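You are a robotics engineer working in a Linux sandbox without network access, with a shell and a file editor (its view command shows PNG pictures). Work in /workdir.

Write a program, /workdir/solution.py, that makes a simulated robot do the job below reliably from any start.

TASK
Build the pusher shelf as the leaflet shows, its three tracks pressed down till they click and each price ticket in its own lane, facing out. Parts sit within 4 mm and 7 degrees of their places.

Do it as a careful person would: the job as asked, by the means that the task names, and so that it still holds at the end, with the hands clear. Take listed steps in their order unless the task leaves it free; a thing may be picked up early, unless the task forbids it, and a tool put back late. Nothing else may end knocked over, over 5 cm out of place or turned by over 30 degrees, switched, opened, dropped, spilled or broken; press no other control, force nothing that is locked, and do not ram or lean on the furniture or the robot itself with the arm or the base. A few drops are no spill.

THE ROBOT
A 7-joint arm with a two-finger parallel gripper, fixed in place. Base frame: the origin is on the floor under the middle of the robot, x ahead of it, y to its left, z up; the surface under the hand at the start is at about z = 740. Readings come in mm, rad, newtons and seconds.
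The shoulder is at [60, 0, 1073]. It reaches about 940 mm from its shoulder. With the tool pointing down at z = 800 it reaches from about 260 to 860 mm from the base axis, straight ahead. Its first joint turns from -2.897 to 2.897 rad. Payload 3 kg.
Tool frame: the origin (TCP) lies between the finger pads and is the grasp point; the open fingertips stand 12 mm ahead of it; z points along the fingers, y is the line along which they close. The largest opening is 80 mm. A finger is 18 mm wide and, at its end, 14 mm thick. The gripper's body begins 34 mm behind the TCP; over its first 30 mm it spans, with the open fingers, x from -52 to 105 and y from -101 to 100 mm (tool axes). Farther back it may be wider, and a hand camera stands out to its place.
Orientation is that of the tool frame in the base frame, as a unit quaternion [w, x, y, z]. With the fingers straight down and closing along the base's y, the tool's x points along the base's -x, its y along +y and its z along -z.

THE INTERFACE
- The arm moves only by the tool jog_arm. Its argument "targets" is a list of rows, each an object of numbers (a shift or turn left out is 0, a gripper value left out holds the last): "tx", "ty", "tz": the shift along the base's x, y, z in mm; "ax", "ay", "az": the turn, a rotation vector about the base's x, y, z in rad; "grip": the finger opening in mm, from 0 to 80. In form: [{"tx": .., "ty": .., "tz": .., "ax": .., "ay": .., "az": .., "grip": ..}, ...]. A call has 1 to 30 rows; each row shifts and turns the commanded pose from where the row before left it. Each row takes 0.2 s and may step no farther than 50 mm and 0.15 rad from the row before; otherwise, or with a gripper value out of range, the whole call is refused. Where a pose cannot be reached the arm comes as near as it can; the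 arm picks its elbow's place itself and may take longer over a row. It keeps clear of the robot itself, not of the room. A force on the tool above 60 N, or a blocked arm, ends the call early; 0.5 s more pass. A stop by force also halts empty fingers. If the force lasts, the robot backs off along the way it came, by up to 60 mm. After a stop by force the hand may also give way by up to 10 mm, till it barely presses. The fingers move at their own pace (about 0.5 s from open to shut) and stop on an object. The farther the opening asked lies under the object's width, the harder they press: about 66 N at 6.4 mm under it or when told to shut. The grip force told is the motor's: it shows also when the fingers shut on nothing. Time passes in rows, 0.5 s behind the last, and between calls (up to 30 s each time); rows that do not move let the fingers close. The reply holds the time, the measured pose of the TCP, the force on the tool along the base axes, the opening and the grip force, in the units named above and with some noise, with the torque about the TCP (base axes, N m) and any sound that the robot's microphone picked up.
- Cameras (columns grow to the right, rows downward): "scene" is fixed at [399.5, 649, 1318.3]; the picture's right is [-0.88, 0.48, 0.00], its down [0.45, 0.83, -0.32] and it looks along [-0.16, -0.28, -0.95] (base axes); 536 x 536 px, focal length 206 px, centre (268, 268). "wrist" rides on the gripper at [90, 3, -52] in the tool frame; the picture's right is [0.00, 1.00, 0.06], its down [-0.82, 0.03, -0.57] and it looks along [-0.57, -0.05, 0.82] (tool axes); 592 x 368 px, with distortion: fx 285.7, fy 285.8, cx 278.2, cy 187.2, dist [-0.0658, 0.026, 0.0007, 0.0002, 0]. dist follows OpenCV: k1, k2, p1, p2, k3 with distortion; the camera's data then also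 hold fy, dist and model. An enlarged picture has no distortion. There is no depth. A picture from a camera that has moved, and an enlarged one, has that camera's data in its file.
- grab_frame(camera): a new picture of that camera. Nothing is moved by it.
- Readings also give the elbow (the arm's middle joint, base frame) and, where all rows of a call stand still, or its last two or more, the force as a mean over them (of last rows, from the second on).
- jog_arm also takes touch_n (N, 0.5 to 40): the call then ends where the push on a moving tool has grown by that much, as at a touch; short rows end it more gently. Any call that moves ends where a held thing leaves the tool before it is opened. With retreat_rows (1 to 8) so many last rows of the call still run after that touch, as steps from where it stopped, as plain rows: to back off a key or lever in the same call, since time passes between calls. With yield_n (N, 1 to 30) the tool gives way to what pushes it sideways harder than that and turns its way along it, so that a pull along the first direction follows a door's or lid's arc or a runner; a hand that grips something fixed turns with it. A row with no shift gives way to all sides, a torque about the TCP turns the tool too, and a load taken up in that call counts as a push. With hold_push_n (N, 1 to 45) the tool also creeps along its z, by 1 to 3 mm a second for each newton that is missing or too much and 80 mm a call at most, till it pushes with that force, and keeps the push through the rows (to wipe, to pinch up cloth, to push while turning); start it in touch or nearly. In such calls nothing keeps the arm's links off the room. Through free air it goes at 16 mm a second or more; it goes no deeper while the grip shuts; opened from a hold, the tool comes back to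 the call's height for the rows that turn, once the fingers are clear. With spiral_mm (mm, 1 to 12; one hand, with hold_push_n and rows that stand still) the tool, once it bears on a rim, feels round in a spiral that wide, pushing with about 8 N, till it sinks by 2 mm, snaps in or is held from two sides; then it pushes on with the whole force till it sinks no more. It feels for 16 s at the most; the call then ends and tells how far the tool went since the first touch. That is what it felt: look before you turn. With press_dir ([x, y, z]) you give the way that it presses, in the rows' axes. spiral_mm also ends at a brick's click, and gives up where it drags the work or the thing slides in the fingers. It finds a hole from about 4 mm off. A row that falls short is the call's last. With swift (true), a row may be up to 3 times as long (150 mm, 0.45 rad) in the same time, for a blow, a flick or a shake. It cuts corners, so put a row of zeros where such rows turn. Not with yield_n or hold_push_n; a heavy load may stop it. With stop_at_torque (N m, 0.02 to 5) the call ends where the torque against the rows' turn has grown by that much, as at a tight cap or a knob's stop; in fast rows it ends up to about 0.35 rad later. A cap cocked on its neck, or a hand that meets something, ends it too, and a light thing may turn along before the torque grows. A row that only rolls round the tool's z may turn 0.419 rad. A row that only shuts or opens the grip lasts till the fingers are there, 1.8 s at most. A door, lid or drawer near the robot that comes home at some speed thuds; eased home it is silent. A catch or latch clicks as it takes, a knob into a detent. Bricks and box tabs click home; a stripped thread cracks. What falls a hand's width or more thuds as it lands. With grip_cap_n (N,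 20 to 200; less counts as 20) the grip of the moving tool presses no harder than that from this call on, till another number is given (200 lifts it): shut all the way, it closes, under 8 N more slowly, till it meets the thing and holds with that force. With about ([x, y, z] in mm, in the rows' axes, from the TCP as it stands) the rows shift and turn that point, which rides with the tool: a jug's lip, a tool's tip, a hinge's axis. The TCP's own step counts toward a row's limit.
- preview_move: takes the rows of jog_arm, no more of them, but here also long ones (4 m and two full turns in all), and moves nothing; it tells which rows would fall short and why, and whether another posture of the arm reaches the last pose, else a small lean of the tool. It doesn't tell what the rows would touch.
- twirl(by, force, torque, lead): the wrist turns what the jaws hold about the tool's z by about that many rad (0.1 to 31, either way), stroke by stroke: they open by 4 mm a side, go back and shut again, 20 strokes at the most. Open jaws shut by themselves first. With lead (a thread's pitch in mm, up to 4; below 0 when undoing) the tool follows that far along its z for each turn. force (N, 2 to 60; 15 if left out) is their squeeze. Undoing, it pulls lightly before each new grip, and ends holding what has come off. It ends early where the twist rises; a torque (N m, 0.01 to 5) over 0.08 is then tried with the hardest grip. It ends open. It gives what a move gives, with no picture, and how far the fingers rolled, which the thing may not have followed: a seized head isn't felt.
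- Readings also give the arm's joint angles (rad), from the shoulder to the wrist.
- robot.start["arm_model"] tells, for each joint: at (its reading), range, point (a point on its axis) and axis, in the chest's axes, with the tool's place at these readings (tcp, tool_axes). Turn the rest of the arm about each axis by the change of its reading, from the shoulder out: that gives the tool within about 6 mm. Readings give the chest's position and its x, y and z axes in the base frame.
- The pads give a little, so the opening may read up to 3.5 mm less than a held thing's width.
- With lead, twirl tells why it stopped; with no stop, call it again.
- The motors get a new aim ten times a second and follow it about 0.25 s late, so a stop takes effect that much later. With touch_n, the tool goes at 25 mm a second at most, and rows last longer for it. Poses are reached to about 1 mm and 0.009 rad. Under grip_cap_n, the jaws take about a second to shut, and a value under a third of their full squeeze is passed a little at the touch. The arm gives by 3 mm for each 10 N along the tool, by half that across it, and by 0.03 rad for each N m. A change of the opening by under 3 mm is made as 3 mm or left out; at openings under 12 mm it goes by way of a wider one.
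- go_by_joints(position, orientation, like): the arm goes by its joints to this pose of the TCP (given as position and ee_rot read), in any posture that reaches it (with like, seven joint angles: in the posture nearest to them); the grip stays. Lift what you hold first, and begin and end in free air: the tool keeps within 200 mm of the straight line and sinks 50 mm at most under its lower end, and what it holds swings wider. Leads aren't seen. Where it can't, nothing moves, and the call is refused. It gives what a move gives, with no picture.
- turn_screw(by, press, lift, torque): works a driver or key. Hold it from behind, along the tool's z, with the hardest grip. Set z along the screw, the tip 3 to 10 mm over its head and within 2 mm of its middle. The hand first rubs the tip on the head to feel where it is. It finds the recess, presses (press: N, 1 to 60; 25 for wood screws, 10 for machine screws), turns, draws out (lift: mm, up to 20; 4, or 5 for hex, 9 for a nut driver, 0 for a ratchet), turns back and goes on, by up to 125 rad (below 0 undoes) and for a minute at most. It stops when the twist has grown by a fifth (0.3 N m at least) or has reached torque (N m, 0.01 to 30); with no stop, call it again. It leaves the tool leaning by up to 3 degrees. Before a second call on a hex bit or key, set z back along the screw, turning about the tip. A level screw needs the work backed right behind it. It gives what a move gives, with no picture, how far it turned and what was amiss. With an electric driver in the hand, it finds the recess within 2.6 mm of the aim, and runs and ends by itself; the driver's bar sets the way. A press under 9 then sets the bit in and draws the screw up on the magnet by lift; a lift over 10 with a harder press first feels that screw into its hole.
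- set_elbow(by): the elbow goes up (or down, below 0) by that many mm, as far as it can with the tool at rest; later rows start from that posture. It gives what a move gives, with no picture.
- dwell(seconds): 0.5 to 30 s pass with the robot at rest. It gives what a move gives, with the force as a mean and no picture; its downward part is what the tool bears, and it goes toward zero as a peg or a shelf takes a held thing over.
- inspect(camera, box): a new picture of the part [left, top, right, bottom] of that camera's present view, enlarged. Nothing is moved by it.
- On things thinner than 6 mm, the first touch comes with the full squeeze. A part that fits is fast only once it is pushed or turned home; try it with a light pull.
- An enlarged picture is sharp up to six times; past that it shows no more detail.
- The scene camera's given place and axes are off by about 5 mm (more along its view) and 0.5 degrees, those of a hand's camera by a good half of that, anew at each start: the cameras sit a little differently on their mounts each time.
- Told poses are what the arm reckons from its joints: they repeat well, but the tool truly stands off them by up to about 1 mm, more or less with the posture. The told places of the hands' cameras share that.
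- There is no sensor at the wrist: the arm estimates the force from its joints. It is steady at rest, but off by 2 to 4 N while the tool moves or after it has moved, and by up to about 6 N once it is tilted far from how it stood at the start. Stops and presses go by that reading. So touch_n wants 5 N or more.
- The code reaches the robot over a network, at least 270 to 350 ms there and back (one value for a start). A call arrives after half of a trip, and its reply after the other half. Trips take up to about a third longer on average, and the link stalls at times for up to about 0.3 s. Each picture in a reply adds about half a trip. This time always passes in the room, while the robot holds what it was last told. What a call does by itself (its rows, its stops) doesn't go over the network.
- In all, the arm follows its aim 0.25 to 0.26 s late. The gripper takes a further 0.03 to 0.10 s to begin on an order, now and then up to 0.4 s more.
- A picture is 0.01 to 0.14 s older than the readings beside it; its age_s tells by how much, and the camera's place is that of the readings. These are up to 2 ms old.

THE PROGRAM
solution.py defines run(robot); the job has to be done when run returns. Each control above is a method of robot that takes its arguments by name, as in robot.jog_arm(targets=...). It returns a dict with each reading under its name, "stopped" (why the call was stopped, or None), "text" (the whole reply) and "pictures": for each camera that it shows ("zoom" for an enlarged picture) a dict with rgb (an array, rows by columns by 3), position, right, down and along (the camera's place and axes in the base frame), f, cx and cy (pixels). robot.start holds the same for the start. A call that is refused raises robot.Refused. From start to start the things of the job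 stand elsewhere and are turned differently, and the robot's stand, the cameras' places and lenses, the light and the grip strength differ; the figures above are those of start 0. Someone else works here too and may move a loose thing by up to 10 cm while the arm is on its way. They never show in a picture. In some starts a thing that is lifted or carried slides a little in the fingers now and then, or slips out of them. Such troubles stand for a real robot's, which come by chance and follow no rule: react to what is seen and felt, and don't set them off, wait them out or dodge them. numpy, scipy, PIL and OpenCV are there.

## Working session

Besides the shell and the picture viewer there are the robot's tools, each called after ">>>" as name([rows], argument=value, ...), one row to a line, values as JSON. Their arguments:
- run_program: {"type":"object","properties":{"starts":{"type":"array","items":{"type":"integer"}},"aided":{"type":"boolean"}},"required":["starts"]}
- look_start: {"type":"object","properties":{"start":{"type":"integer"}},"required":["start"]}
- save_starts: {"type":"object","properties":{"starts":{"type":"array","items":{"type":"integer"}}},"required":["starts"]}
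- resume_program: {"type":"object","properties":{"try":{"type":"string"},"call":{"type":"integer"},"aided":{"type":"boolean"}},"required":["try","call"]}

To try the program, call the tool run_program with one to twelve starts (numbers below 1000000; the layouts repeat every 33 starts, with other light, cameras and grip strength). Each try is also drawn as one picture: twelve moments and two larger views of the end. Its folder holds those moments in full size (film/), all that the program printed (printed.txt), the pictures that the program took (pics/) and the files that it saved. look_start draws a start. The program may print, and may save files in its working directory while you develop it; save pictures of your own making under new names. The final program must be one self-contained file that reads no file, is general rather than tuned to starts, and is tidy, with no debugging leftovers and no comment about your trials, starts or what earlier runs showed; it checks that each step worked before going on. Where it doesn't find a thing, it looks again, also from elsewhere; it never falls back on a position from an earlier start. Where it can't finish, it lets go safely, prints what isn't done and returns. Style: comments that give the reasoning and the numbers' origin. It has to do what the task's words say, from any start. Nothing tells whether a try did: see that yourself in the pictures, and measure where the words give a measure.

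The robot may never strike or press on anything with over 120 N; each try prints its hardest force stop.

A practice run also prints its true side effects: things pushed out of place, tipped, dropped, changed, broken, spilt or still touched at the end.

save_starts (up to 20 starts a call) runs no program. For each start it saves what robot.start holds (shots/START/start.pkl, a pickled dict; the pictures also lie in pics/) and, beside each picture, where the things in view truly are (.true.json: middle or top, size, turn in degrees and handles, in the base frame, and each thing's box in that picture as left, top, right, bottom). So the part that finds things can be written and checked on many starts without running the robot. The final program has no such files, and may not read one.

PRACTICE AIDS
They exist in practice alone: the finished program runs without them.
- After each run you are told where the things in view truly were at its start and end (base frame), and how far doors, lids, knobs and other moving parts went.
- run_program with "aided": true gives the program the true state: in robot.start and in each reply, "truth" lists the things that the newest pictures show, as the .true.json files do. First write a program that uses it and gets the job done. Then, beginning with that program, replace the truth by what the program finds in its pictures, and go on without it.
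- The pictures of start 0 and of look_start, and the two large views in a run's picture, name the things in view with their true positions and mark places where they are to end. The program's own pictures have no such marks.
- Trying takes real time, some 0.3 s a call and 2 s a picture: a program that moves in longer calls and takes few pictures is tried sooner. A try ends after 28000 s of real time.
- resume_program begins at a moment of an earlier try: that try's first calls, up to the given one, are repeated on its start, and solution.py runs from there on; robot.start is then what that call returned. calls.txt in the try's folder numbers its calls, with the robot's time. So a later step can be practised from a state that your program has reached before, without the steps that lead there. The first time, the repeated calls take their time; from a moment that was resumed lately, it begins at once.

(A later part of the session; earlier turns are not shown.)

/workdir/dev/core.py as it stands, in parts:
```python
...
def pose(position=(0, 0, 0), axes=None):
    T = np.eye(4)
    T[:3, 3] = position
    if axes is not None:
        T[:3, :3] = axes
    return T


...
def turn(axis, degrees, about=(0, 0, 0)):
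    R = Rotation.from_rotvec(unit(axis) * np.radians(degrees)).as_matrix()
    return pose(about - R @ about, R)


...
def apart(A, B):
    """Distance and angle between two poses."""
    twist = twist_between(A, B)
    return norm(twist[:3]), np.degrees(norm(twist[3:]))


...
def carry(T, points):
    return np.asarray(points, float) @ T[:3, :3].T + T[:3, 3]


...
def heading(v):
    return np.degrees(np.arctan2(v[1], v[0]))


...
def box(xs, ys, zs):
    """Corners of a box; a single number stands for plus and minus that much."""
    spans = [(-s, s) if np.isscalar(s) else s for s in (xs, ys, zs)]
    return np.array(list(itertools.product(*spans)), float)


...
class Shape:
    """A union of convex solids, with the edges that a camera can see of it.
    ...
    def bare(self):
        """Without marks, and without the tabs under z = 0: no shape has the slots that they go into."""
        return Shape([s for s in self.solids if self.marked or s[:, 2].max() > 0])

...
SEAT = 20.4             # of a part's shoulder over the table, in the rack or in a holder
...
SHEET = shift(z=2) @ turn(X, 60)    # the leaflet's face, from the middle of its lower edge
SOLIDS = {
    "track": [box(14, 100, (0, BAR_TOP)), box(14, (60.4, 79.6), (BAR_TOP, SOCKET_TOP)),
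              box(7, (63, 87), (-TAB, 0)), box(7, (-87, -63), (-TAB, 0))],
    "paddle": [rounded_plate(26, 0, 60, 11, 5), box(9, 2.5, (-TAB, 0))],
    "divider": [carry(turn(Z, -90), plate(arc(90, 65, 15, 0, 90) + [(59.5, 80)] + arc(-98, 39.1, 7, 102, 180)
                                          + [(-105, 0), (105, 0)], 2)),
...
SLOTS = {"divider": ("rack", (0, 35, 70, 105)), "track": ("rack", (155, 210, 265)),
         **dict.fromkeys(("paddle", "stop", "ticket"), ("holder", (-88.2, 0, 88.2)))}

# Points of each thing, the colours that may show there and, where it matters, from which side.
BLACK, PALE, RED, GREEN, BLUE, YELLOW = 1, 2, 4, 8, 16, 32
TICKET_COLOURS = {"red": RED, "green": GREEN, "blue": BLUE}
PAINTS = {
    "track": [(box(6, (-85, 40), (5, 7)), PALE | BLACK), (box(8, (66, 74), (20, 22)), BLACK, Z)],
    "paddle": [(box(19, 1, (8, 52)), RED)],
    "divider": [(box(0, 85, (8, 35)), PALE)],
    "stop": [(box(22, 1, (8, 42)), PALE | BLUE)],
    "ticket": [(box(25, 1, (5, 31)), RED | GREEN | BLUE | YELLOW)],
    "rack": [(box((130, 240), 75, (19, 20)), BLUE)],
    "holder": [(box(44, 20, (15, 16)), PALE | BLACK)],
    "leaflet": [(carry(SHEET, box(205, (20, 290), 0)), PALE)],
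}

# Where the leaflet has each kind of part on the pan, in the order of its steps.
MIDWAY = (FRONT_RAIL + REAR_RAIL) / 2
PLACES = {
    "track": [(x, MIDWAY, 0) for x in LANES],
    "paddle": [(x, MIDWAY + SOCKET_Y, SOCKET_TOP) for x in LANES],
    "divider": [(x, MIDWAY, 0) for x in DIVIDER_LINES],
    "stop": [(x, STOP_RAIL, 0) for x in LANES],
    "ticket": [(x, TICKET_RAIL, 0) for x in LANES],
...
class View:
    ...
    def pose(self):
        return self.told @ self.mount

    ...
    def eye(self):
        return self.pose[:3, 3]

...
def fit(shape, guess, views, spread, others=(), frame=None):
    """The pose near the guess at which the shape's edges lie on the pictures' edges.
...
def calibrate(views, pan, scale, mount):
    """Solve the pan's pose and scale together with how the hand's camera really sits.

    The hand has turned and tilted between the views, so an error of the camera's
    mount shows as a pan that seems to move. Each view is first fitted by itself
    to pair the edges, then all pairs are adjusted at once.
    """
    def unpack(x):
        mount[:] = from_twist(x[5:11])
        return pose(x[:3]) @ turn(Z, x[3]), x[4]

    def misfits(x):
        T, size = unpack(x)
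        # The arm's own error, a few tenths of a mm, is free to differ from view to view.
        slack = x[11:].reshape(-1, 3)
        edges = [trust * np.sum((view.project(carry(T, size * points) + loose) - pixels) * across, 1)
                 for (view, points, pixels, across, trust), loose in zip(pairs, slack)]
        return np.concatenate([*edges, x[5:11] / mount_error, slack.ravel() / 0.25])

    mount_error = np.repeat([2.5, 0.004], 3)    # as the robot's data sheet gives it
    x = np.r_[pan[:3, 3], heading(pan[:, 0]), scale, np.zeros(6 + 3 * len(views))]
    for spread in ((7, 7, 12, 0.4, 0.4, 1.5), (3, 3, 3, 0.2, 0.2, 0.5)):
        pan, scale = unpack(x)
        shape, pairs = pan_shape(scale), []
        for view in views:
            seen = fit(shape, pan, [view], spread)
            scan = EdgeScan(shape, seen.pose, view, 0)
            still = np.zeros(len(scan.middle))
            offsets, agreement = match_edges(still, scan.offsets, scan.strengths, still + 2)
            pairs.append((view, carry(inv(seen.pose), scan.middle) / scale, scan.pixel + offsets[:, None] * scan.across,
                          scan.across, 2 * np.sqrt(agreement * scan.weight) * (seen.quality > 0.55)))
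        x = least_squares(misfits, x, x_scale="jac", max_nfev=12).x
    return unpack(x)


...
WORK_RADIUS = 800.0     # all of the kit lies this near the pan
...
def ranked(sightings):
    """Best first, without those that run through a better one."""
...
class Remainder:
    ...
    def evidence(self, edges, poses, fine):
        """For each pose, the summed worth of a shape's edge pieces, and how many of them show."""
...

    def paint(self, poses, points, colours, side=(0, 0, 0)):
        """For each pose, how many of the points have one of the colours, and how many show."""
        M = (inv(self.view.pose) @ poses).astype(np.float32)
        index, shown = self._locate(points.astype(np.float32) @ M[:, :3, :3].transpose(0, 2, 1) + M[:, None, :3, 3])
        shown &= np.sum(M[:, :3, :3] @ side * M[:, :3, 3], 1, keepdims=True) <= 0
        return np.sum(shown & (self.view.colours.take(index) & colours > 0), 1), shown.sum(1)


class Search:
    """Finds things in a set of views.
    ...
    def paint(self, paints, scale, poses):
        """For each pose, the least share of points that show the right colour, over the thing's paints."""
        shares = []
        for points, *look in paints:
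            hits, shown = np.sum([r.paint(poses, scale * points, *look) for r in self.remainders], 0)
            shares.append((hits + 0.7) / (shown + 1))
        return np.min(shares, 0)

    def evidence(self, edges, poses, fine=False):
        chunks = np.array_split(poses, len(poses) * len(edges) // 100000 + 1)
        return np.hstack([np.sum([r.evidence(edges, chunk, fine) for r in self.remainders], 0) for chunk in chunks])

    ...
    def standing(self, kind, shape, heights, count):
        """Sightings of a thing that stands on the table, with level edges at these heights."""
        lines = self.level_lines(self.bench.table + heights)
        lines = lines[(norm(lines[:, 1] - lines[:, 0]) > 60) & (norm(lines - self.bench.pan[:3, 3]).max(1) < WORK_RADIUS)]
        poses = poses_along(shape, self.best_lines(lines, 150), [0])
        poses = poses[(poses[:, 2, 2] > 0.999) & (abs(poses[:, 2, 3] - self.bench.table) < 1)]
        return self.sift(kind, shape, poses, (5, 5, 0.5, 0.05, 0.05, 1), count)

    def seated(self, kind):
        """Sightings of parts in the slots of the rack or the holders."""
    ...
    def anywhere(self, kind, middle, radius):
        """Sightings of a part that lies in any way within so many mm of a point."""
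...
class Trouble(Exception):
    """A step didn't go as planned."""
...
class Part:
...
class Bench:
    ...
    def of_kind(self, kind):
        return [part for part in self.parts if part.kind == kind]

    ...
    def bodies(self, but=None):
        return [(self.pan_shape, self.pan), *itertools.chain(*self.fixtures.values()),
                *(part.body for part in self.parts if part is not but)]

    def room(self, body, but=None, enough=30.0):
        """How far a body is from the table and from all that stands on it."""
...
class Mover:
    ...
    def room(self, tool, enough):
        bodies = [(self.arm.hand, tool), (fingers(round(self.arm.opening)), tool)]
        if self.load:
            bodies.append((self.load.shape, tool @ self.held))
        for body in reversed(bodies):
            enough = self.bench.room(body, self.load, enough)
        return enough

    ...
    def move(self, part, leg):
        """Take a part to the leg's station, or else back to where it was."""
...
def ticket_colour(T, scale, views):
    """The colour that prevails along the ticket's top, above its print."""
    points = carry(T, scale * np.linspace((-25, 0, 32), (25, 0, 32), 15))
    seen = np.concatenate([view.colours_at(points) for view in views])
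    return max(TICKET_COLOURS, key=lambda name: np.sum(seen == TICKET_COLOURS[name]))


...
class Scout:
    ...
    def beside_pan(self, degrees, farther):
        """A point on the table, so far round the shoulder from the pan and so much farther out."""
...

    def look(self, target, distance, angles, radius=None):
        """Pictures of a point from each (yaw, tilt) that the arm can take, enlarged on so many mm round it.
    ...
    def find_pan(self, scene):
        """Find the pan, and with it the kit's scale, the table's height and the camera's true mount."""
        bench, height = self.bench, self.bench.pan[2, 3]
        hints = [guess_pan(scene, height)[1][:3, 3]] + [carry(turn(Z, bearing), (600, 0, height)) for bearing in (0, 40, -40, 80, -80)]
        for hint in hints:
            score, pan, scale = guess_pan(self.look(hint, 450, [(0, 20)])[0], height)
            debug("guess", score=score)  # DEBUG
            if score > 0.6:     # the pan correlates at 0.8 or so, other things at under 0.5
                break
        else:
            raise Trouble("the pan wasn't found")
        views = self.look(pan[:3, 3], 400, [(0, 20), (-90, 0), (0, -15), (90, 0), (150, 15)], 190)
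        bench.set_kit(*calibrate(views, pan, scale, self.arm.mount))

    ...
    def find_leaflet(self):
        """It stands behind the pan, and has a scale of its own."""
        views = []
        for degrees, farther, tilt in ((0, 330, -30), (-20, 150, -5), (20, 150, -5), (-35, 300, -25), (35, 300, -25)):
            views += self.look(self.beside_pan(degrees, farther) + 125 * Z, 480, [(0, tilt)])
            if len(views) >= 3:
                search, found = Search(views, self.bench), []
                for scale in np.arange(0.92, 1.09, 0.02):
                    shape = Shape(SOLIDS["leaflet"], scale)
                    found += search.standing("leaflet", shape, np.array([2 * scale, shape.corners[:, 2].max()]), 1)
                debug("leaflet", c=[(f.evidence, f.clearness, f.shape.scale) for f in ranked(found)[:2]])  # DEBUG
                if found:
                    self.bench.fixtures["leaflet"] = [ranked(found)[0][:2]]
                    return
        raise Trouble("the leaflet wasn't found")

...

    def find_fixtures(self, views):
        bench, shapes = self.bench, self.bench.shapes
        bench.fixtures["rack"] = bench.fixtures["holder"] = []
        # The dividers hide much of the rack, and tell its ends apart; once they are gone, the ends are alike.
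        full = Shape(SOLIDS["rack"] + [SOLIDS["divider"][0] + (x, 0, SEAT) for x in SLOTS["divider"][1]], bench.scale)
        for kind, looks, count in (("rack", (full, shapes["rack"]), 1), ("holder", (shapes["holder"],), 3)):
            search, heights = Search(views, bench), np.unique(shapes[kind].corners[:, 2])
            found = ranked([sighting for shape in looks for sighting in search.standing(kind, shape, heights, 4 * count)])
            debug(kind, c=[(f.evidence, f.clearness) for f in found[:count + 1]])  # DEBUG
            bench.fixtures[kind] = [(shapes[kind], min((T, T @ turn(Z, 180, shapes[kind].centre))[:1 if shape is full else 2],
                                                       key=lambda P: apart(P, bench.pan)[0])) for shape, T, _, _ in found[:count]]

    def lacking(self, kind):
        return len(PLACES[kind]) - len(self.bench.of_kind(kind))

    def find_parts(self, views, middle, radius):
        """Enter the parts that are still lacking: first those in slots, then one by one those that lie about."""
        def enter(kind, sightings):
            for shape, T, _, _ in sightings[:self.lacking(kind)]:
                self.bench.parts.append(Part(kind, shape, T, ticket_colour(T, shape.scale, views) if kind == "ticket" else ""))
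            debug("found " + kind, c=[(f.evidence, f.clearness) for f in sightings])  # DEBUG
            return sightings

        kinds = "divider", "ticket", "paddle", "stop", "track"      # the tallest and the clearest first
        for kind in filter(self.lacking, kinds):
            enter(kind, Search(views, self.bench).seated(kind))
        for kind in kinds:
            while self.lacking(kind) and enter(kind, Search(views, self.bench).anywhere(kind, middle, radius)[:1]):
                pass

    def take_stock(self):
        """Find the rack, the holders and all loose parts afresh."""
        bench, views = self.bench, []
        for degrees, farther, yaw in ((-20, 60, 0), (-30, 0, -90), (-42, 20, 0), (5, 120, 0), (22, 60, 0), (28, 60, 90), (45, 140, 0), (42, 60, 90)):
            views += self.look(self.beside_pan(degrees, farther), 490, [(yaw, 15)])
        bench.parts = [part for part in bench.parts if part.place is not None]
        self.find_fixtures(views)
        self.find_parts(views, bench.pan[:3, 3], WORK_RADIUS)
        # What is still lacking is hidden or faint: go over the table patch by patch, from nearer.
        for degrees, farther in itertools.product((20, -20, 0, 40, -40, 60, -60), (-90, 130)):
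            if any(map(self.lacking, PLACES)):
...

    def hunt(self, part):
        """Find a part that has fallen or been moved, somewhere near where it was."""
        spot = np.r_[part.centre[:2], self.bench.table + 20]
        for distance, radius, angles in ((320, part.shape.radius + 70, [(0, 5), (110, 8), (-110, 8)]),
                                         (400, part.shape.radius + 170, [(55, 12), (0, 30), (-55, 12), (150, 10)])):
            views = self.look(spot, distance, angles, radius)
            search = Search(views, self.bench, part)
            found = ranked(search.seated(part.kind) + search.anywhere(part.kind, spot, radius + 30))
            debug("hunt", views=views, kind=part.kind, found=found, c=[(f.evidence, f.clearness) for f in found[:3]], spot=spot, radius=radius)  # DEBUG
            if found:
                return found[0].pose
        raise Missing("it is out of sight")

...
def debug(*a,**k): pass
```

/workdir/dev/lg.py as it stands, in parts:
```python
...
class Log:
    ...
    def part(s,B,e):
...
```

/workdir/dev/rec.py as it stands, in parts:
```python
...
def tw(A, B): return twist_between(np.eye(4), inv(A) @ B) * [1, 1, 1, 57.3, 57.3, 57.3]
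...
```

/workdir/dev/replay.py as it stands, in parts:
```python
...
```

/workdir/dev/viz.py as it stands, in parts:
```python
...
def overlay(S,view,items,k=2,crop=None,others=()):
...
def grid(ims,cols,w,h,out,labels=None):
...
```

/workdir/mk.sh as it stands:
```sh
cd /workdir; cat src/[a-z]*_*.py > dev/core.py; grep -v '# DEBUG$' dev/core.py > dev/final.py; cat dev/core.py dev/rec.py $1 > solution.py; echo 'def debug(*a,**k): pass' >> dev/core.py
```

```bash
cd /workdir && cat > dev/sub.py <<'E'
def sub(p,*pairs):
    p='/workdir/src/'+p+'.py'; s=open(p).read()
    for a,b in zip(pairs[::2],pairs[1::2]):
        assert s.count(a)==1,(p,s.count(a),a); s=s.replace(a,b)
    open(p,'w').write(s)
def between(p,a,b,new):
    p='/workdir/src/'+p+'.py'; s=open(p).read(); assert s.count(a)==1,(p,a); i=s.index(a); j=s.index(b,i+1) if b else len(s)
    open(p,'w').write(s[:i]+new+s[j:])
E
cd dev && python - <<'E'
from sub import *
sub('d1_pan','''    The hand has turned and tilted between the views, so an error of the camera's
    mount shows as a pan that seems to move. Each view is first fitted by itself
    to pair the edges, then all pairs are adjusted at once.''','''    The hand has turned, tilted and come nearer between the views, so an error of
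    the camera's mount shows as a pan that seems to move or to grow. Each view is
    first fitted by itself to pair the edges, then all pairs are adjusted at once.''',
'''np.repeat([2.5, 0.004], 3)    # as the robot's data sheet gives it''','''np.array([2.5, 2.5, 7, 0.004, 0.004, 0.004])      # as the robot's data sheet gives it''',
'''((7, 7, 12, 0.4, 0.4, 1.5), (3, 3, 3, 0.2, 0.2, 0.5))''','''((7, 7, 14, 0.4, 0.4, 1.5), (5, 5, 8, 0.3, 0.3, 1), (3, 3, 3, 0.2, 0.2, 0.5))''',
'(seen.quality > 0.55)','(seen.quality > 0.5)')
sub('d2_search','''        for points, *look in paints:
            hits, shown = np.sum([r.paint(poses, scale * points, *look) for r in self.remainders], 0)
            shares.append((hits + 0.7) / (shown + 1))
''','''        for points, colours, *side in paints:
            hits, shown = np.sum([r.paint(poses, scale * points, colours, *side) for r in self.remainders], 0)
            # A paint that shows from one side only has the benefit of the doubt.
            shares.append((hits + (0.7 if side else 0.4)) / (shown + 1))
''')
sub('h_look','''        views = self.look(pan[:3, 3], 400, [(0, 20), (-90, 0), (0, -15), (90, 0), (150, 15)], 190)
''','''        views = []
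        for distance, angles in ((400, [(-90, 0), (0, -15), (90, 0), (150, 15)]), (540, [(60, 15), (-30, 20)]), (270, [(-60, 10), (30, 15)])):
            views += self.look(pan[:3, 3], distance, angles, 190)
''')
between('h_look','    def find_fixtures','    def hunt','''    def find_fixtures(self, views):
        """Enter the rack and the holders, as far as they are still lacking."""
        bench, shapes = self.bench, self.bench.shapes
        # The dividers hide much of the rack, and tell its ends apart; once they are gone, the ends are alike.
        full = Shape(SOLIDS["rack"] + [SOLIDS["divider"][0] + (x, 0, SEAT) for x in SLOTS["divider"][1]], bench.scale)
        for kind, looks, count in (("rack", (full, shapes["rack"]), 1), ("holder", (shapes["holder"],), 3)):
            while len(bench.fixtures[kind]) < count:
                search, heights = Search(views, bench), np.unique(shapes[kind].corners[:, 2])
                found = ranked([sighting for shape in looks for sighting in search.standing(kind, shape, heights, 4)])
                debug(kind, c=[(f.evidence, f.clearness) for f in found[:2]])  # DEBUG
                if not found:
                    break
                shape, T = found[0][:2]
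                ways = [T] if shape is full else [T, T @ turn(Z, 180, shape.centre)]
                bench.fixtures[kind].append((shapes[kind], min(ways, key=lambda P: apart(P, bench.pan)[0])))

    def lacking(self, kind):
        return len(PLACES[kind]) - len(self.bench.of_kind(kind))

    def find_parts(self, views, middle, radius):
        """Enter the parts that are still lacking: first those in slots, then one by one those that lie about."""
        def enter(kind, sightings):
            for shape, T, _, _ in sightings[:self.lacking(kind)]:
                self.bench.parts.append(Part(kind, shape, T, ticket_colour(T, shape.scale, views) if kind == "ticket" else ""))
            debug("found " + kind, c=[(f.evidence, f.clearness) for f in sightings])  # DEBUG
            return sightings

        kinds = "divider", "paddle", "ticket", "stop", "track"      # the tallest and the clearest first
        for kind in filter(self.lacking, kinds):
            # The holders are alike, so each of their slots goes to the kind that explains it best.
            search, rivals = Search(views, self.bench), [other for other in filter(self.lacking, kinds) if SLOTS[other] == SLOTS[kind]]
            found = ranked([sighting for rival in rivals for sighting in search.seated(rival)])
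            enter(kind, [sighting for sighting in found if sighting.shape is self.bench.shapes[kind]])
        for kind in kinds:
            while self.lacking(kind) and enter(kind, Search(views, self.bench).anywhere(kind, middle, radius)[:1]):
                pass

    def take_stock(self):
        """Find the rack, the holders and all loose parts afresh."""
        bench, views = self.bench, []
        for degrees, farther, yaw in ((-20, 60, 0), (-30, 0, -90), (-42, 20, 0), (5, 120, 0), (22, 60, 0), (28, 60, 90), (45, 140, 0), (42, 60, 90)):
            with contextlib.suppress(Trouble):
                views += self.look(self.beside_pan(degrees, farther), 490, [(yaw, 15)])
        bench.parts = [part for part in bench.parts if part.place is not None]
        bench.fixtures.update(rack=[], holder=[])
        self.find_fixtures(views)
        self.find_parts(views, bench.pan[:3, 3], WORK_RADIUS)
        # What is still lacking is hidden or faint: go over the table patch by patch, from nearer.
        for degrees, farther in itertools.product((20, -20, 0, 40, -40, 60, -60), (-90, 130)):
            if any(map(self.lacking, PLACES)) or not bench.fixtures["rack"]:
                with contextlib.suppress(Trouble):
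                    spot = self.beside_pan(degrees, farther)
                    closer = self.look(spot, 380, [(0, 10), (110, 10), (-110, 10)])
                    self.find_fixtures(closer)
                    self.find_parts(closer, spot, 250)
        debug("stock", views=views, bodies=bench.bodies(), scale=100 * bench.scale, mount=tw(np.eye(4), self.arm.mount))  # DEBUG
        if not bench.fixtures["rack"]:
            raise Trouble("the rack wasn't found")

''')
E
cd .. && sh mk.sh && grep -E " (placed|ticket|spiral|pan|TROUBLE|FORCE|short|click) " runs/012_start3/ev.txt | cut -d' ' -f2- | tr '\n' ';' | cut -c1-2500
```

```text
found ticket c=((26,0.23),(25,0.19),(24,0.23),(14.15,0.18),(11.78,0.15),(8.14,0.10));pan q=0.93 d=[-0.1 -0.1 0.0 0.1];placed d=[-0.2 -0.1 1.1 -0.2 -0.1 0.2];click ok=True z=0.54;pan q=0.92 d=[0.0 0.5 -0.0 0.0];pan q=0.93 d=[0.1 -0.2 0.1 -0.0];placed d=[0.2 0.2 1.2 -0.1 0.2 0.0];click ok=True z=0.54;pan q=0.92 d=[0.1 -0.1 -0.1 0.1];placed d=[0.1 -0.2 0.5 0.0 -0.1 -0.3];click ok=True z=0.24;pan q=0.94 d=[-0.1 -0.0 0.0 -0.0];placed d=[-0.3 -0.4 -1.5 -0.5 0.4 -0.8];pan q=0.92 d=[-0.0 0.1 -0.0 0.0];placed d=[-0.5 -0.1 -1.3 0.0 0.5 -0.8];pan q=0.93 d=[-0.1 0.0 0.0 0.0];placed d=[0.5 -0.1 -1.0 0.1 -0.5 -0.7];pan q=0.94 d=[0.1 0.3 0.0 0.1];placed d=[0.1 0.3 -0.5 0.0 -0.1 -0.0];pan q=0.94 d=[-0.0 -0.0 -0.0 0.0];placed d=[0.2 0.3 -0.5 0.1 -0.0 0.1];pan q=0.93 d=[-0.1 0.3 0.0 -0.0];placed d=[0.1 0.4 -0.3 0.1 -0.0 0.2];pan q=0.95 d=[-0.1 0.1 0.0 -0.0];placed d=[0.2 0.4 -0.6 0.1 0.0 -0.1];pan q=0.94 d=[-0.1 0.1 -0.0 -0.0];placed d=[-0.2 0.0 -0.9 0.2 -0.7 0.0];pan q=0.86 d=[-0.2 -0.2 -0.0 0.1];placed d=[0.4 0.5 -0.6 -0.0 -0.6 -0.4];pan q=0.70 d=[0.8 0.1 -0.0 -0.4];placed d=[-0.7 0.6 -0.8 0.0 -0.4 0.0];ticket colour=red vote=-0.61;plan part=red ticket way=59:12>12s(0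);pan q=0.76 d=[-1.2 -0.2 0.0 0.7];ticket colour=red vote=0.61;placed d=[-0.9 1.7 -1.3 -0.4 -0.2 -0.8];ticket colour=blue vote=0.61;plan part=blue ticket way=59:12>12s(0);pan q=0.70 d=[1.2 0.5 -0.0 -0.4];ticket colour=blue vote=0.61;placed d=[-0.7 0.5 -1.1 0.3 0.1 0.8];ticket colour=green vote=0.61;plan part=green ticket way=59:1>0s(1);pan q=0.85 d=[-0.4 -0.2 -0.0 0.1];ticket colour=green vote=-0.61;placed d=[-0.3 0.3 -1.1 0.1 -0.2 0.3];
```

>>> run_program(starts=[7,1,9,26,0,12])

```text
start 7: the program ran to its end; ended at 1265 s after 585 calls; force stops 0; side effects: none; picture: runs/013_start7/film.png
truly, at the start (base frame, mm): lane divider middle [188.0, 560.0, 788.0], turned 125.0 degrees; lane divider middle [169.0, 588.0, 788.0], turned 125.0 degrees; lane divider middle [149.0, 616.0, 788.0], turned 125.0 degrees; lane divider middle [129.0, 644.0, 788.0], turned 125.0 degrees; pusher paddle middle [584.0, 348.0, 779.0], turned 120.0 degrees; pusher paddle middle [628.0, 273.0, 779.0], turned 120.0 degrees; pusher paddle middle [672.0, 198.0, 779.0], turned 120.0 degrees; lane stop middle [486.0, 228.0, 774.0], turned 125.0 degrees; lane stop middle [536.0, 158.0, 774.0], turned 125.0 degrees; lane stop middle [586.0, 87.0, 774.0], turned 125.0 degrees; chuck price ticket middle [442.0, 122.0, 766.0], turned 128.0 degrees; round price ticket middle [389.0, 191.0, 766.0], turned 128.0 degrees; lean price ticket middle [496.0, 54.0, 766.0], turned -50.0 degrees; pusher track middle [-90.0, 769.0, 748.0], turned -36.0 degrees; pusher track middle [139.0, 732.0, 760.0], turned 99.0 degrees; pusher track middle [39.0, 774.0, 760.0], turned 125.0 degrees
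truly, at the end (base frame, mm): lane divider middle [418.0, 324.0, 792.0], turned -62.0 degrees; lane divider middle [379.0, 397.0, 792.0], turned -62.0 degrees; lane divider middle [339.0, 469.0, 792.0], turned -61.0 degrees; lane divider middle [300.0, 542.0, 792.0], turned -62.0 degrees; pusher paddle middle [380.0, 538.0, 806.0], turned 118.0 degrees; pusher paddle middle [420.0, 466.0, 806.0], turned 118.0 degrees; pusher paddle middle [459.0, 393.0, 806.0], turned 118.0 degrees; lane stop middle [218.0, 451.0, 777.0], turned 118.0 degrees; lane stop middle [257.0, 378.0, 777.0], turned -62.0 degrees; lane stop middle [296.0, 305.0, 777.0], turned -62.0 degrees; chuck price ticket middle [193.0, 438.0, 769.0], turned -63.0 degrees; round price ticket middle [233.0, 365.0, 769.0], turned -62.0 degrees; lean price ticket middle [272.0, 292.0, 769.0], turned -63.0 degrees; pusher track middle [359.0, 433.0, 764.0], turned -62.0 degrees; pusher track middle [398.0, 360.0, 764.0], turned -62.0 degrees; pusher track middle [320.0, 506.0, 764.0], turned -62.0 degrees
The leaflet has the tickets, from the left: red, blue, green
The shelf is built.
real 942 cpu 83

start 1: the program ran to its end; ended at 1370 s after 659 calls; force stops 0; side effects: none; picture: runs/013_start1/film.png
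truly, at the start (base frame, mm): lane divider middle [606.0, 327.0, 797.0], turned 102.0 degrees; lane divider middle [598.0, 361.0, 797.0], turned 102.0 degrees; lane divider middle [591.0, 396.0, 797.0], turned 102.0 degrees; lane divider middle [583.0, 430.0, 797.0], turned 102.0 degrees; pusher paddle middle [539.0, -139.0, 788.0], turned -72.0 degrees; pusher paddle middle [566.0, -224.0, 788.0], turned 107.0 degrees; pusher paddle middle [593.0, -309.0, 788.0], turned 107.0 degrees; lane stop middle [800.0, -282.0, 782.0], turned 84.0 degrees; lane stop middle [809.0, -194.0, 782.0], turned -96.0 degrees; lane stop middle [818.0, -105.0, 782.0], turned -96.0 degrees; chuck price ticket middle [712.0, -167.0, 774.0], turned -90.0 degrees; round price ticket middle [712.0, -78.0, 774.0], turned -90.0 degrees; lean price ticket middle [712.0, -256.0, 774.0], turned -90.0 degrees; pusher track middle [573.0, 480.0, 769.0], turned 102.0 degrees; pusher track middle [561.0, 534.0, 769.0], turned 102.0 degrees; pusher track middle [456.0, 632.0, 756.0], turned -68.0 degrees
truly, at the end (base frame, mm): lane divider middle [693.0, 5.0, 801.0], turned -77.0 degrees; lane divider middle [655.0, 171.0, 801.0], turned -77.0 degrees; lane divider middle [635.0, 254.0, 801.0], turned -77.0 degrees; lane divider middle [674.0, 88.0, 801.0], turned -77.0 degrees; pusher paddle middle [714.0, 228.0, 815.0], turned 103.0 degrees; pusher paddle middle [734.0, 146.0, 815.0], turned 103.0 degrees; pusher paddle middle [753.0, 63.0, 815.0], turned 103.0 degrees; lane stop middle [567.0, 20.0, 786.0], turned 103.0 degrees; lane stop middle [548.0, 104.0, 786.0], turned -77.0 degrees; lane stop middle [529.0, 186.0, 786.0], turned -77.0 degrees; chuck price ticket middle [502.0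, 179.0, 778.0], turned -77.0 degrees; round price ticket middle [521.0, 97.0, 778.0], turned -77.0 degrees; lean price ticket middle [540.0, 14.0, 778.0], turned -77.0 degrees; pusher track middle [664.0, 130.0, 773.0], turned -77.0 degrees; pusher track middle [645.0, 213.0, 773.0], turned -77.0 degrees; pusher track middle [683.0, 47.0, 773.0], turned -77.0 degrees
The leaflet has the tickets, from the left: red, blue, green
divider: something is in the fingers' way
divider: the hand has no way to bring it to its place
The shelf is built.
real 979 cpu 86

start 9: the program ran to its end; ended at 1254 s after 593 calls; force stops 0; side effects: none; picture: runs/013_start9/film.png
truly, at the start (base frame, mm): lane divider middle [296.0, 567.0, 797.0], turned 146.0 degrees; lane divider middle [268.0, 586.0, 797.0], turned 146.0 degrees; lane divider middle [239.0, 605.0, 797.0], turned 146.0 degrees; lane divider middle [211.0, 624.0, 797.0], turned 146.0 degrees; pusher paddle middle [595.0, 313.0, 788.0], turned 150.0 degrees; pusher paddle middle [672.0, 276.0, 788.0], turned 154.0 degrees; pusher paddle middle [749.0, 238.0, 788.0], turned 154.0 degrees; lane stop middle [517.0, 237.0, 783.0], turned 137.0 degrees; lane stop middle [579.0, 179.0, 783.0], turned 137.0 degrees; lane stop middle [642.0, 121.0, 783.0], turned 137.0 degrees; chuck price ticket middle [481.0, 80.0, 775.0], turned 148.0 degrees; lean price ticket middle [554.0, 35.0, 775.0], turned 148.0 degrees; round price ticket middle [408.0, 126.0, 775.0], turned 145.0 degrees; pusher track middle [171.0, 651.0, 770.0], turned 146.0 degrees; pusher track middle [127.0, 681.0, 770.0], turned 146.0 degrees; pusher track middle [85.0, 757.0, 765.0], turned 146.0 degrees
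truly, at the end (base frame, mm): lane divider middle [473.0, 317.0, 801.0], turned -42.0 degrees; lane divider middle [412.0, 372.0, 801.0], turned -42.0 degrees; lane divider middle [351.0, 426.0, 801.0], turned -42.0 degrees; lane divider middle [291.0, 480.0, 801.0], turned -42.0 degrees; pusher paddle middle [366.0, 503.0, 815.0], turned 139.0 degrees; pusher paddle middle [427.0, 449.0, 815.0], turned 138.0 degrees; pusher paddle middle [488.0, 395.0, 815.0], turned -42.0 degrees; lane stop middle [245.0, 367.0, 787.0], turned 138.0 degrees; lane stop middle [305.0, 313.0, 787.0], turned 138.0 degrees; lane stop middle [366.0, 259.0, 787.0], turned -42.0 degrees; chuck price ticket middle [227.0, 347.0, 779.0], turned -42.0 degrees; lean price ticket middle [287.0, 293.0, 779.0], turned -42.0 degrees; round price ticket middle [348.0, 239.0, 779.0], turned -41.0 degrees; pusher track middle [382.0, 398.0, 774.0], turned -42.0 degrees; pusher track middle [321.0, 453.0, 774.0], turned -42.0 degrees; pusher track middle [442.0, 344.0, 774.0], turned -42.0 degrees
The leaflet has the tickets, from the left: red, green, blue
paddle: it slipped out of the fingers
stop: it slipped out of the fingers
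The shelf is built.
real 920 cpu 76

start 26: the program ran to its end; ended at 387 s after 127 calls; force stops 0; side effects: none; picture: runs/013_start26/film.png
truly, at the start (base frame, mm): lane divider middle [239.0, 480.0, 799.0], turned 128.0 degrees; lane divider middle [216.0, 509.0, 799.0], turned 128.0 degrees; lane divider middle [193.0, 539.0, 799.0], turned 128.0 degrees; lane divider middle [169.0, 568.0, 799.0], turned 128.0 degrees; pusher paddle middle [595.0, 206.0, 788.0], turned 146.0 degrees; pusher paddle middle [673.0, 153.0, 788.0], turned -28.0 degrees; pusher paddle middle [751.0, 100.0, 788.0], turned 146.0 degrees; lane stop middle [461.0, 139.0, 783.0], turned 124.0 degrees; lane stop middle [514.0, 61.0, 783.0], turned 124.0 degrees; lane stop middle [567.0, -17.0, 783.0], turned 124.0 degrees; chuck price ticket middle [434.0, -34.0, 775.0], turned 120.0 degrees; lean price ticket middle [387.0, 48.0, 775.0], turned -60.0 degrees; round price ticket middle [481.0, -116.0, 775.0], turned -60.0 degrees; pusher track middle [125.0, 715.0, 769.0], turned 115.0 degrees; pusher track middle [204.0, 678.0, 769.0], turned -65.0 degrees; pusher track middle [17.0, 777.0, 755.0], turned 115.0 degrees
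truly, at the end (base frame, mm): lane divider middle [239.0, 480.0, 799.0], turned 128.0 degrees; lane divider middle [216.0, 509.0, 799.0], turned 128.0 degrees; lane divider middle [193.0, 539.0, 799.0], turned 128.0 degrees; lane divider middle [169.0, 568.0, 799.0], turned 128.0 degrees; pusher paddle middle [595.0, 206.0, 788.0], turned 146.0 degrees; pusher paddle middle [673.0, 153.0, 788.0], turned -28.0 degrees; pusher paddle middle [751.0, 100.0, 788.0], turned 146.0 degrees; lane stop middle [461.0, 139.0, 783.0], turned 124.0 degrees; lane stop middle [514.0, 61.0, 783.0], turned 124.0 degrees; lane stop middle [567.0, -17.0, 783.0], turned 124.0 degrees; chuck price ticket middle [434.0, -34.0, 775.0], turned 120.0 degrees; lean price ticket middle [387.0, 48.0, 775.0], turned -60.0 degrees; round price ticket middle [481.0, -116.0, 775.0], turned -60.0 degrees; pusher track middle [125.0, 715.0, 769.0], turned 115.0 degrees; pusher track middle [204.0, 678.0, 769.0], turned -65.0 degrees; pusher track middle [17.0, 777.0, 755.0], turned 115.0 degrees
The leaflet has the tickets, from the left: red, green, blue
Stopped: the rack wasn't found
Not done: 3 track(s) not fitted; 3 paddle(s) not fitted; 4 divider(s) not fitted; 3 stop(s) not fitted; 3 ticket(s) not fitted
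real 358 cpu 121

start 0: the program ran to its end; ended at 1219 s after 564 calls; force stops 0; side effects: none; picture: runs/013_start0/film.png
truly, at the start (base frame, mm): lane divider middle [327.0, 496.0, 798.0], turned 132.0 degrees; lane divider middle [302.0, 523.0, 798.0], turned 132.0 degrees; lane divider middle [277.0, 550.0, 798.0], turned 132.0 degrees; lane divider middle [252.0, 578.0, 798.0], turned 132.0 degrees; pusher paddle middle [579.0, 164.0, 788.0], turned -54.0 degrees; pusher paddle middle [635.0, 90.0, 788.0], turned 127.0 degrees; pusher paddle middle [691.0, 16.0, 788.0], turned 127.0 degrees; lane stop middle [659.0, 251.0, 782.0], turned 125.0 degrees; lane stop middle [712.0, 176.0, 782.0], turned 125.0 degrees; lane stop middle [766.0, 100.0, 782.0], turned -53.0 degrees; chuck price ticket middle [582.0, -59.0, 774.0], turned 125.0 degrees; round price ticket middle [476.0, 94.0, 774.0], turned -57.0 degrees; lean price ticket middle [529.0, 18.0, 774.0], turned 125.0 degrees; pusher track middle [217.0, 616.0, 768.0], turned 132.0 degrees; pusher track middle [81.0, 780.0, 755.0], turned 125.0 degrees; pusher track middle [133.0, 640.0, 768.0], turned -45.0 degrees
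truly, at the end (base frame, mm): lane divider middle [549.0, 268.0, 802.0], turned -49.0 degrees; lane divider middle [491.0, 335.0, 802.0], turned -49.0 degrees; lane divider middle [433.0, 403.0, 802.0], turned -50.0 degrees; lane divider middle [376.0, 470.0, 802.0], turned -49.0 degrees; pusher paddle middle [461.0, 484.0, 817.0], turned 130.0 degrees; pusher paddle middle [518.0, 417.0, 817.0], turned 131.0 degrees; pusher paddle middle [576.0, 350.0, 817.0], turned -50.0 degrees; lane stop middle [310.0, 355.0, 786.0], turned 131.0 degrees; lane stop middle [368.0, 288.0, 786.0], turned 130.0 degrees; lane stop middle [425.0, 221.0, 786.0], turned -49.0 degrees; chuck price ticket middle [288.0, 336.0, 778.0], turned -50.0 degrees; round price ticket middle [345.0, 269.0, 778.0], turned -50.0 degrees; lean price ticket middle [403.0, 202.0, 778.0], turned -49.0 degrees; pusher track middle [405.0, 436.0, 772.0], turned -49.0 degrees; pusher track middle [462.0, 369.0, 772.0], turned -49.0 degrees; pusher track middle [520.0, 302.0, 772.0], turned -49.0 degrees
The leaflet has the tickets, from the left: red, blue, green
The shelf is built.
real 887 cpu 81

start 12: the program ran to its end; ended at 1180 s after 553 calls; force stops 0; side effects: none; picture: runs/013_start12/film.png
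truly, at the start (base frame, mm): lane divider middle [461.0, 554.0, 790.0], turned 125.0 degrees; lane divider middle [442.0, 580.0, 790.0], turned 125.0 degrees; lane divider middle [423.0, 607.0, 790.0], turned 125.0 degrees; lane divider middle [405.0, 633.0, 790.0], turned 125.0 degrees; pusher paddle middle [558.0, 116.0, 781.0], turned 103.0 degrees; pusher paddle middle [577.0, 37.0, 781.0], turned 104.0 degrees; pusher paddle middle [596.0, -43.0, 781.0], turned -78.0 degrees; lane stop middle [678.0, 151.0, 776.0], turned 114.0 degrees; lane stop middle [711.0, 77.0, 776.0], turned 114.0 degrees; lane stop middle [745.0, 2.0, 776.0], turned 114.0 degrees; chuck price ticket middle [805.0, 117.0, 769.0], turned 117.0 degrees; lean price ticket middle [841.0, 44.0, 769.0], turned 117.0 degrees; round price ticket middle [768.0, 190.0, 769.0], turned 120.0 degrees; pusher track middle [378.0, 671.0, 764.0], turned 125.0 degrees; pusher track middle [408.0, 756.0, 764.0], turned -81.0 degrees; pusher track middle [236.0, 774.0, 757.0], turned 126.0 degrees
truly, at the end (base frame, mm): lane divider middle [644.0, 285.0, 793.0], turned -61.0 degrees; lane divider middle [607.0, 353.0, 793.0], turned -61.0 degrees; lane divider middle [569.0, 421.0, 793.0], turned -61.0 degrees; lane divider middle [531.0, 489.0, 793.0], turned -61.0 degrees; pusher paddle middle [607.0, 487.0, 806.0], turned 119.0 degrees; pusher paddle middle [644.0, 418.0, 806.0], turned 119.0 degrees; pusher paddle middle [682.0, 350.0, 806.0], turned -61.0 degrees; lane stop middle [454.0, 403.0, 779.0], turned -61.0 degrees; lane stop middle [492.0, 334.0, 779.0], turned 119.0 degrees; lane stop middle [530.0, 267.0, 779.0], turned 119.0 degrees; chuck price ticket middle [432.0, 390.0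, 772.0], turned -61.0 degrees; lean price ticket middle [469.0, 322.0, 772.0], turned -61.0 degrees; round price ticket middle [507.0, 254.0, 772.0], turned -61.0 degrees; pusher track middle [551.0, 455.0, 768.0], turned -61.0 degrees; pusher track middle [625.0, 319.0, 768.0], turned -61.0 degrees; pusher track middle [588.0, 387.0, 768.0], turned -61.0 degrees
The leaflet has the tickets, from the left: red, green, blue
The shelf is built.
real 868 cpu 79
```

```bash
cd /workdir && ls runs/013_start26 | tr '\n' ' '; head -20 runs/013_start26/ev.txt | cut -c1-120; grep -h -E " (stock|guess|order) " runs/013*/ev.txt | cut -d' ' -f2- | paste - - -; cat > /tmp/x.py <<'E'
import sys; sys.path.insert(0,'dev')
from lg import *
ims=[];lab=[]
for s in (7,1,9,26,0,12):
    L=Log(f'13:{s}'); e=[e for e in L.ev if e['name']=='order'][0]
    ims.append(overlay(S,L.views(e)[0],[],1)); lab.append(str(s))
L=Log('13:26'); e=[e for e in L.ev if e['name']=='stock'][0]
for v in L.views(e)[5:8]: ims.append(overlay(S,v,L.bench(e).bodies(),1)); lab.append('')
grid(ims,3,440,280,'/tmp/a.png',lab)
E
python /tmp/x.py
```

```text
calls.txt ev.pkl ev.txt film film.png log.pkl pics printed.txt solution.py 0@2 guess score=0.87
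1@24 leaflet c=((105,0.38,0.94))
2@26 order best=(0.09,(0,1,2)) second=0.04
3@42 rack c=()
4@42 holder c=((67,0.26),(66,0.25))
5@42 holder c=((66,0.25),(53,0.26))
6@42 holder c=((53,0.26))
7@42 found divider c=()
8@42 found paddle c=((40,0.25),(38,0.26),(34,0.21))
9@42 found ticket c=((19.53,0.21),(19.23,0.24),(17.74,0.22))
10@42 found stop c=((25,0.17),(21,0.16),(20,0.18))
11@42 found track c=()
12@42 found divider c=()
13@42 found track c=((67,0.19))
14@42 found track c=()
15@48 rack c=()
16@48 found divider c=()
17@48 found track c=()
18@48 found divider c=((38,0.19))
19@48 found divider c=()
guess score=0.82	order best=(0.09,(0,2,1)) second=0.04	stock scale=105 mount=[1.6 1.4 1.7 0.0 0.1 0.1]
guess score=0.78	order best=(0.09,(0,2,1)) second=0.04	stock scale=101 mount=[-0.7 -0.4 -9.5 -0.3 0.2 -0.1]
guess score=0.71	order best=(0.10,(0,1,2)) second=0.05	stock scale=93 mount=[-1.2 -3.0 0.7 -0.1 -0.2 -0.3]
guess score=0.87	order best=(0.09,(0,1,2)) second=0.04	stock scale=107 mount=[-1.7 -0.4 1.1 -0.1 -0.0 -0.2]
guess score=0.78	order best=(0.08,(0,2,1)) second=0.04	stock scale=99 mount=[3.1 0.8 -7.6 -0.0 -0.0 -0.5]
guess score=0.78	order best=(0.08,(0,1,2)) second=0.04	stock scale=97 mount=[-6.5 0.3 -2.0 0.4 -0.3 0.0]
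```

View /tmp/a.png

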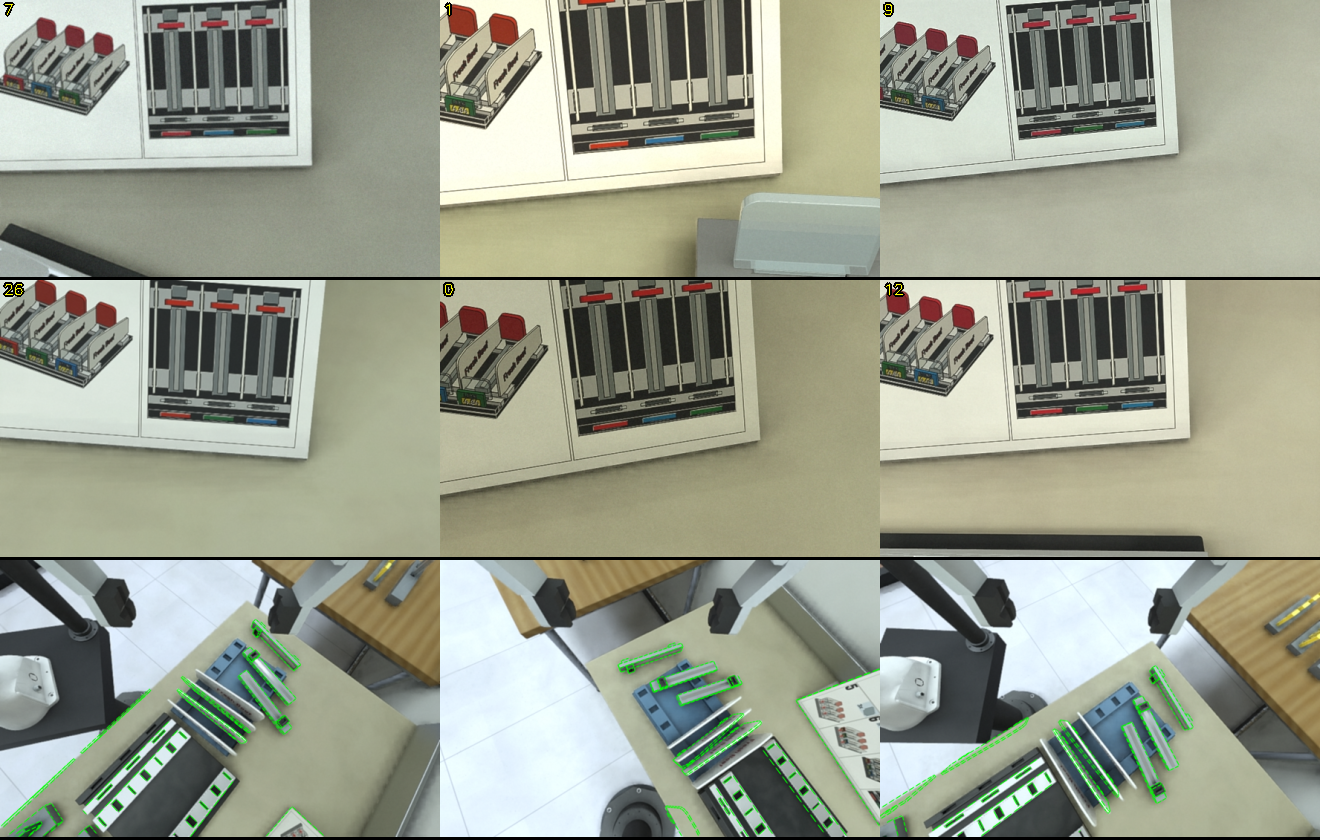

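```bash
cd /workdir && cat > /tmp/x.py <<'E'
import sys; sys.path.insert(0,'dev')
from lg import *
L=Log('13:26'); e=L.ev[3]; B=L.bench(e); B.fixtures['rack']=[]
views=L.views([e for e in L.ev if e['name']=='stock'][0])
def near(self, kind, shape, poses, spread):
    for guess in poses:
        F=fit(shape, guess, self.views, spread, self.known); T=F.pose
        (ev,), (sh,) = self.evidence(shape.edges, T[None], fine=True)
        print(kind,guess[:3,3],T[:3,3],'%.0f'%heading(T[:,0]),'q %.2f ev %.0f cl %.2f'%(F.quality,ev,ev/sh),self.paint(PAINTS[kind], shape.scale, T[None])*100,'%.1f %.1f'%(self.bench.room((shape.bare, T), self.but, 0),self.bench.room((shape, T), self.but, 5)))
    return []
Search.near=near
s=Search(views,B)
full = Shape(SOLIDS["rack"] + [SOLIDS["divider"][0] + (x, 0, SEAT) for x in SLOTS["divider"][1]], B.scale)
s.standing('rack',full,np.unique(B.shapes['rack'].corners[:,2]),4)
s.near('rack',full,[pose((239,480,B.table))@turn(Z,128)],(5, 5, 0.5, 0.05, 0.05, 1))
E
python /tmp/x.py; grep -E "found divider c=\(\(" runs/013_start26/ev.txt; grep -h " rack " runs/013*/ev.txt | grep -v 'c=()'
```

```text
rack [235.3 479.4 740.7] [239.4 480.3 739.7] 128 q 0.72 ev 323 cl 0.15 [49.8] -0.8 -0.8
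rack [214.9 511.8 740.4] [216.1 509.9 739.6] 128 q 0.56 ev 145 cl 0.07 [70.7] -1.1 -1.1
rack [220.  509.1 741.3] [216.2 509.9 739.7] 128 q 0.55 ev 146 cl 0.07 [70.7] -1.0 -1.0
rack [261.  448.4 740.5] [262.8 451.  739.8] 128 q 0.63 ev 118 cl 0.06 [67.6] -5.7 -5.7
rack [239.  480.  740.5] [239.4 480.3 739.7] 128 q 0.72 ev 322 cl 0.15 [49.8] -0.8 -0.8
18@48 found divider c=((38,0.19))
30@60 found divider c=((36,0.18))
31@60 found divider c=((34,0.17))
52@84 found divider c=((17.92,0.11))
3@42 rack c=((299,0.16))
3@42 rack c=((305,0.14))
3@42 rack c=((307,0.18),(90,0.10))
3@42 rack c=((275,0.13))
3@42 rack c=((351,0.16))
```

```bash
cd /workdir/dev && python - <<'E'
from sub import *
between('b_models','# Points of each thing','# Where the leaflet has each','''BLACK, PALE, RED, GREEN, BLUE, YELLOW = 1, 2, 4, 8, 16, 32
TICKET_COLOURS = {"red": RED, "green": GREEN, "blue": BLUE}
# Points of a thing, the colours that may show there, from which side if that matters, and the share that lies bare.
Paint = collections.namedtuple("Paint", "points colours side bare", defaults=(0 * Z, 1))
PAINTS = {
    "track": [Paint(box(6, (-85, 40), (5, 7)), PALE | BLACK), Paint(box(8, (66, 74), (20, 22)), BLACK, Z)],
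    "paddle": [Paint(box(19, 1, (8, 52)), RED)],
    "divider": [Paint(box(0, 85, (8, 35)), PALE)],
    "stop": [Paint(box(22, 1, (8, 42)), PALE | BLUE)],
    "ticket": [Paint(box(25, 1, (5, 31)), RED | GREEN | BLUE | YELLOW)],
    "rack": [Paint(np.array(list(itertools.product(range(130, 275, 16), (-75, 75), [SEAT]))), BLUE, bare=0.4)],
    "holder": [Paint(box(44, 20, (15, 16)), PALE | BLACK)],
    "leaflet": [Paint(carry(SHEET, box(205, (20, 290), 0)), PALE)],
}

''')
sub('d2_search','''        for points, colours, *side in paints:
            hits, shown = np.sum([r.paint(poses, scale * points, colours, *side) for r in self.remainders], 0)
            # A paint that shows from one side only has the benefit of the doubt.
            shares.append((hits + (0.7 if side else 0.4)) / (shown + 1))
''','''        for points, colours, side, bare in paints:
            hits, shown = np.sum([r.paint(poses, scale * points, colours, side) for r in self.remainders], 0)
            # A paint that shows from one side only has the benefit of the doubt.
            shares.append((hits / bare + (0.7 if side.any() else 0.4)) / (shown + 1))
''','colours, side=(0, 0, 0)):','colours, side):')
E
cd ..; sh mk.sh; grep -B3 -A9 "TROUBLE" runs/013_start1/ev.txt | cut -c1-130; echo; grep -B3 -A10 " hunt " runs/013_start9/ev.txt | cut -c1-130
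```

```text
95@302 locate kind=divider c=((27,0.24)) d=[0.0 0.4 -1.1]
96@302 plan part=divider way=4:0>0s(0)
97@306 take short=22 off=[-0.8 0.0 -22.1 -0.3 -0.2 0.0] w=4.04 opening=21
98@308 TROUBLE what=something is in the fingers' way
99@314 locate kind=divider c=() d=()
100@320 hunt kind=divider c=((41,0.24))
101@326 locate kind=divider c=((44,0.26),(28,0.18)) d=[-0.2 0.0 0.3]
102@326 plan part=divider way=None
103@326 TROUBLE what=the hand has no way to bring it to its place
104@330 locate kind=divider c=() d=()
105@336 hunt kind=divider c=((53,0.31))
106@342 locate kind=divider c=((48,0.28)) d=[-0.2 -0.3 0.0]
107@342 plan part=divider way=4:16>12s(1)
108@348 take short=0.00 off=[-0.2 0.3 0.4 -0.1 0.0 0.1] w=4.04 opening=4.10
109@349 A q=0.97 d=[-0.2 0.3 0.3 0.2 -0.0 0.0]
110@350 haul n=51 top=168
111@353 B q0=0.95 q=0.97 d=[0.0 1.2 1.2 1.0 -0.0 -0.1]
112@356 lower d=[-0.0 1.1 -0.2 -0.2 -0.2 0.0]

56@188 plan part=paddle way=51:1>0s(0)
57@194 take short=0.43 off=[-0.5 -0.5 -0.4 0.4 -0.1 0.0] w=51 opening=50
58@195 A q=0.91 d=[0.7 -0.3 1.1 0.2 -0.1 -0.0]
59@204 hunt kind=paddle c=((25,0.27))
60@208 pan q=0.90 d=[0.0 0.1 0.0 -0.0]
61@212 locate kind=paddle c=((16.29,0.27)) d=[0.4 -0.0 -0.3]
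62@212 plan part=paddle way=51:12>12s(0)
63@218 take short=-0.38 off=[-0.0 -0.2 0.3 0.0 -0.3 -0.2] w=51 opening=50
64@219 A q=0.93 d=[-0.7 0.5 0.3 -0.1 0.2 -0.0]
65@220 haul n=21 top=118
66@222 B q0=0.94 q=0.94 d=[-0.4 -0.0 0.1 -0.3 0.2 0.0]
67@225 lower d=[0.8 0.5 -1.4 -0.1 -0.5 0.1]
68@232 pan q=0.89 d=[-0.1 0.0 0.1 -0.0]
69@236 locate kind=paddle c=((14.65,0.25)) d=[-1.6 -0.6 -0.0]
--
154@483 A q=0.95 d=[-0.3 0.4 0.5 0.3 0.2 -0.0]
155@484 haul n=48 top=152
156@487 B q0=0.93 q=0.94 d=[0.4 -0.3 0.1 -0.1 -0.2 -0.2]
157@496 hunt kind=stop c=((14.92,0.19))
158@500 pan q=0.81 d=[-0.1 0.0 0.0 -0.0]
159@504 locate kind=stop c=((11.45,0.23)) d=[-0.1 0.1 -0.4]
160@504 placed d=[0.3 -0.2 -1.1 0.1 -0.6 0.1]
161@508 locate kind=ticket c=((14.40,0.27)) d=[-0.2 -0.4 -1.2]
162@508 ticket colour=red vote=0.59
163@508 plan part=red ticket way=56:1>0s(1)
164@514 take short=0.08 off=[0.6 0.2 -0.1 -0.0 -0.0 -0.1] w=56 opening=55
165@515 A q=0.95 d=[0.2 -1.2 0.1 -0.8 -0.0 -0.0]
166@516 haul n=48 top=105
167@519 B q0=0.91 q=0.94 d=[0.1 1.1 -0.1 2.0 -0.1 -0.0]
```

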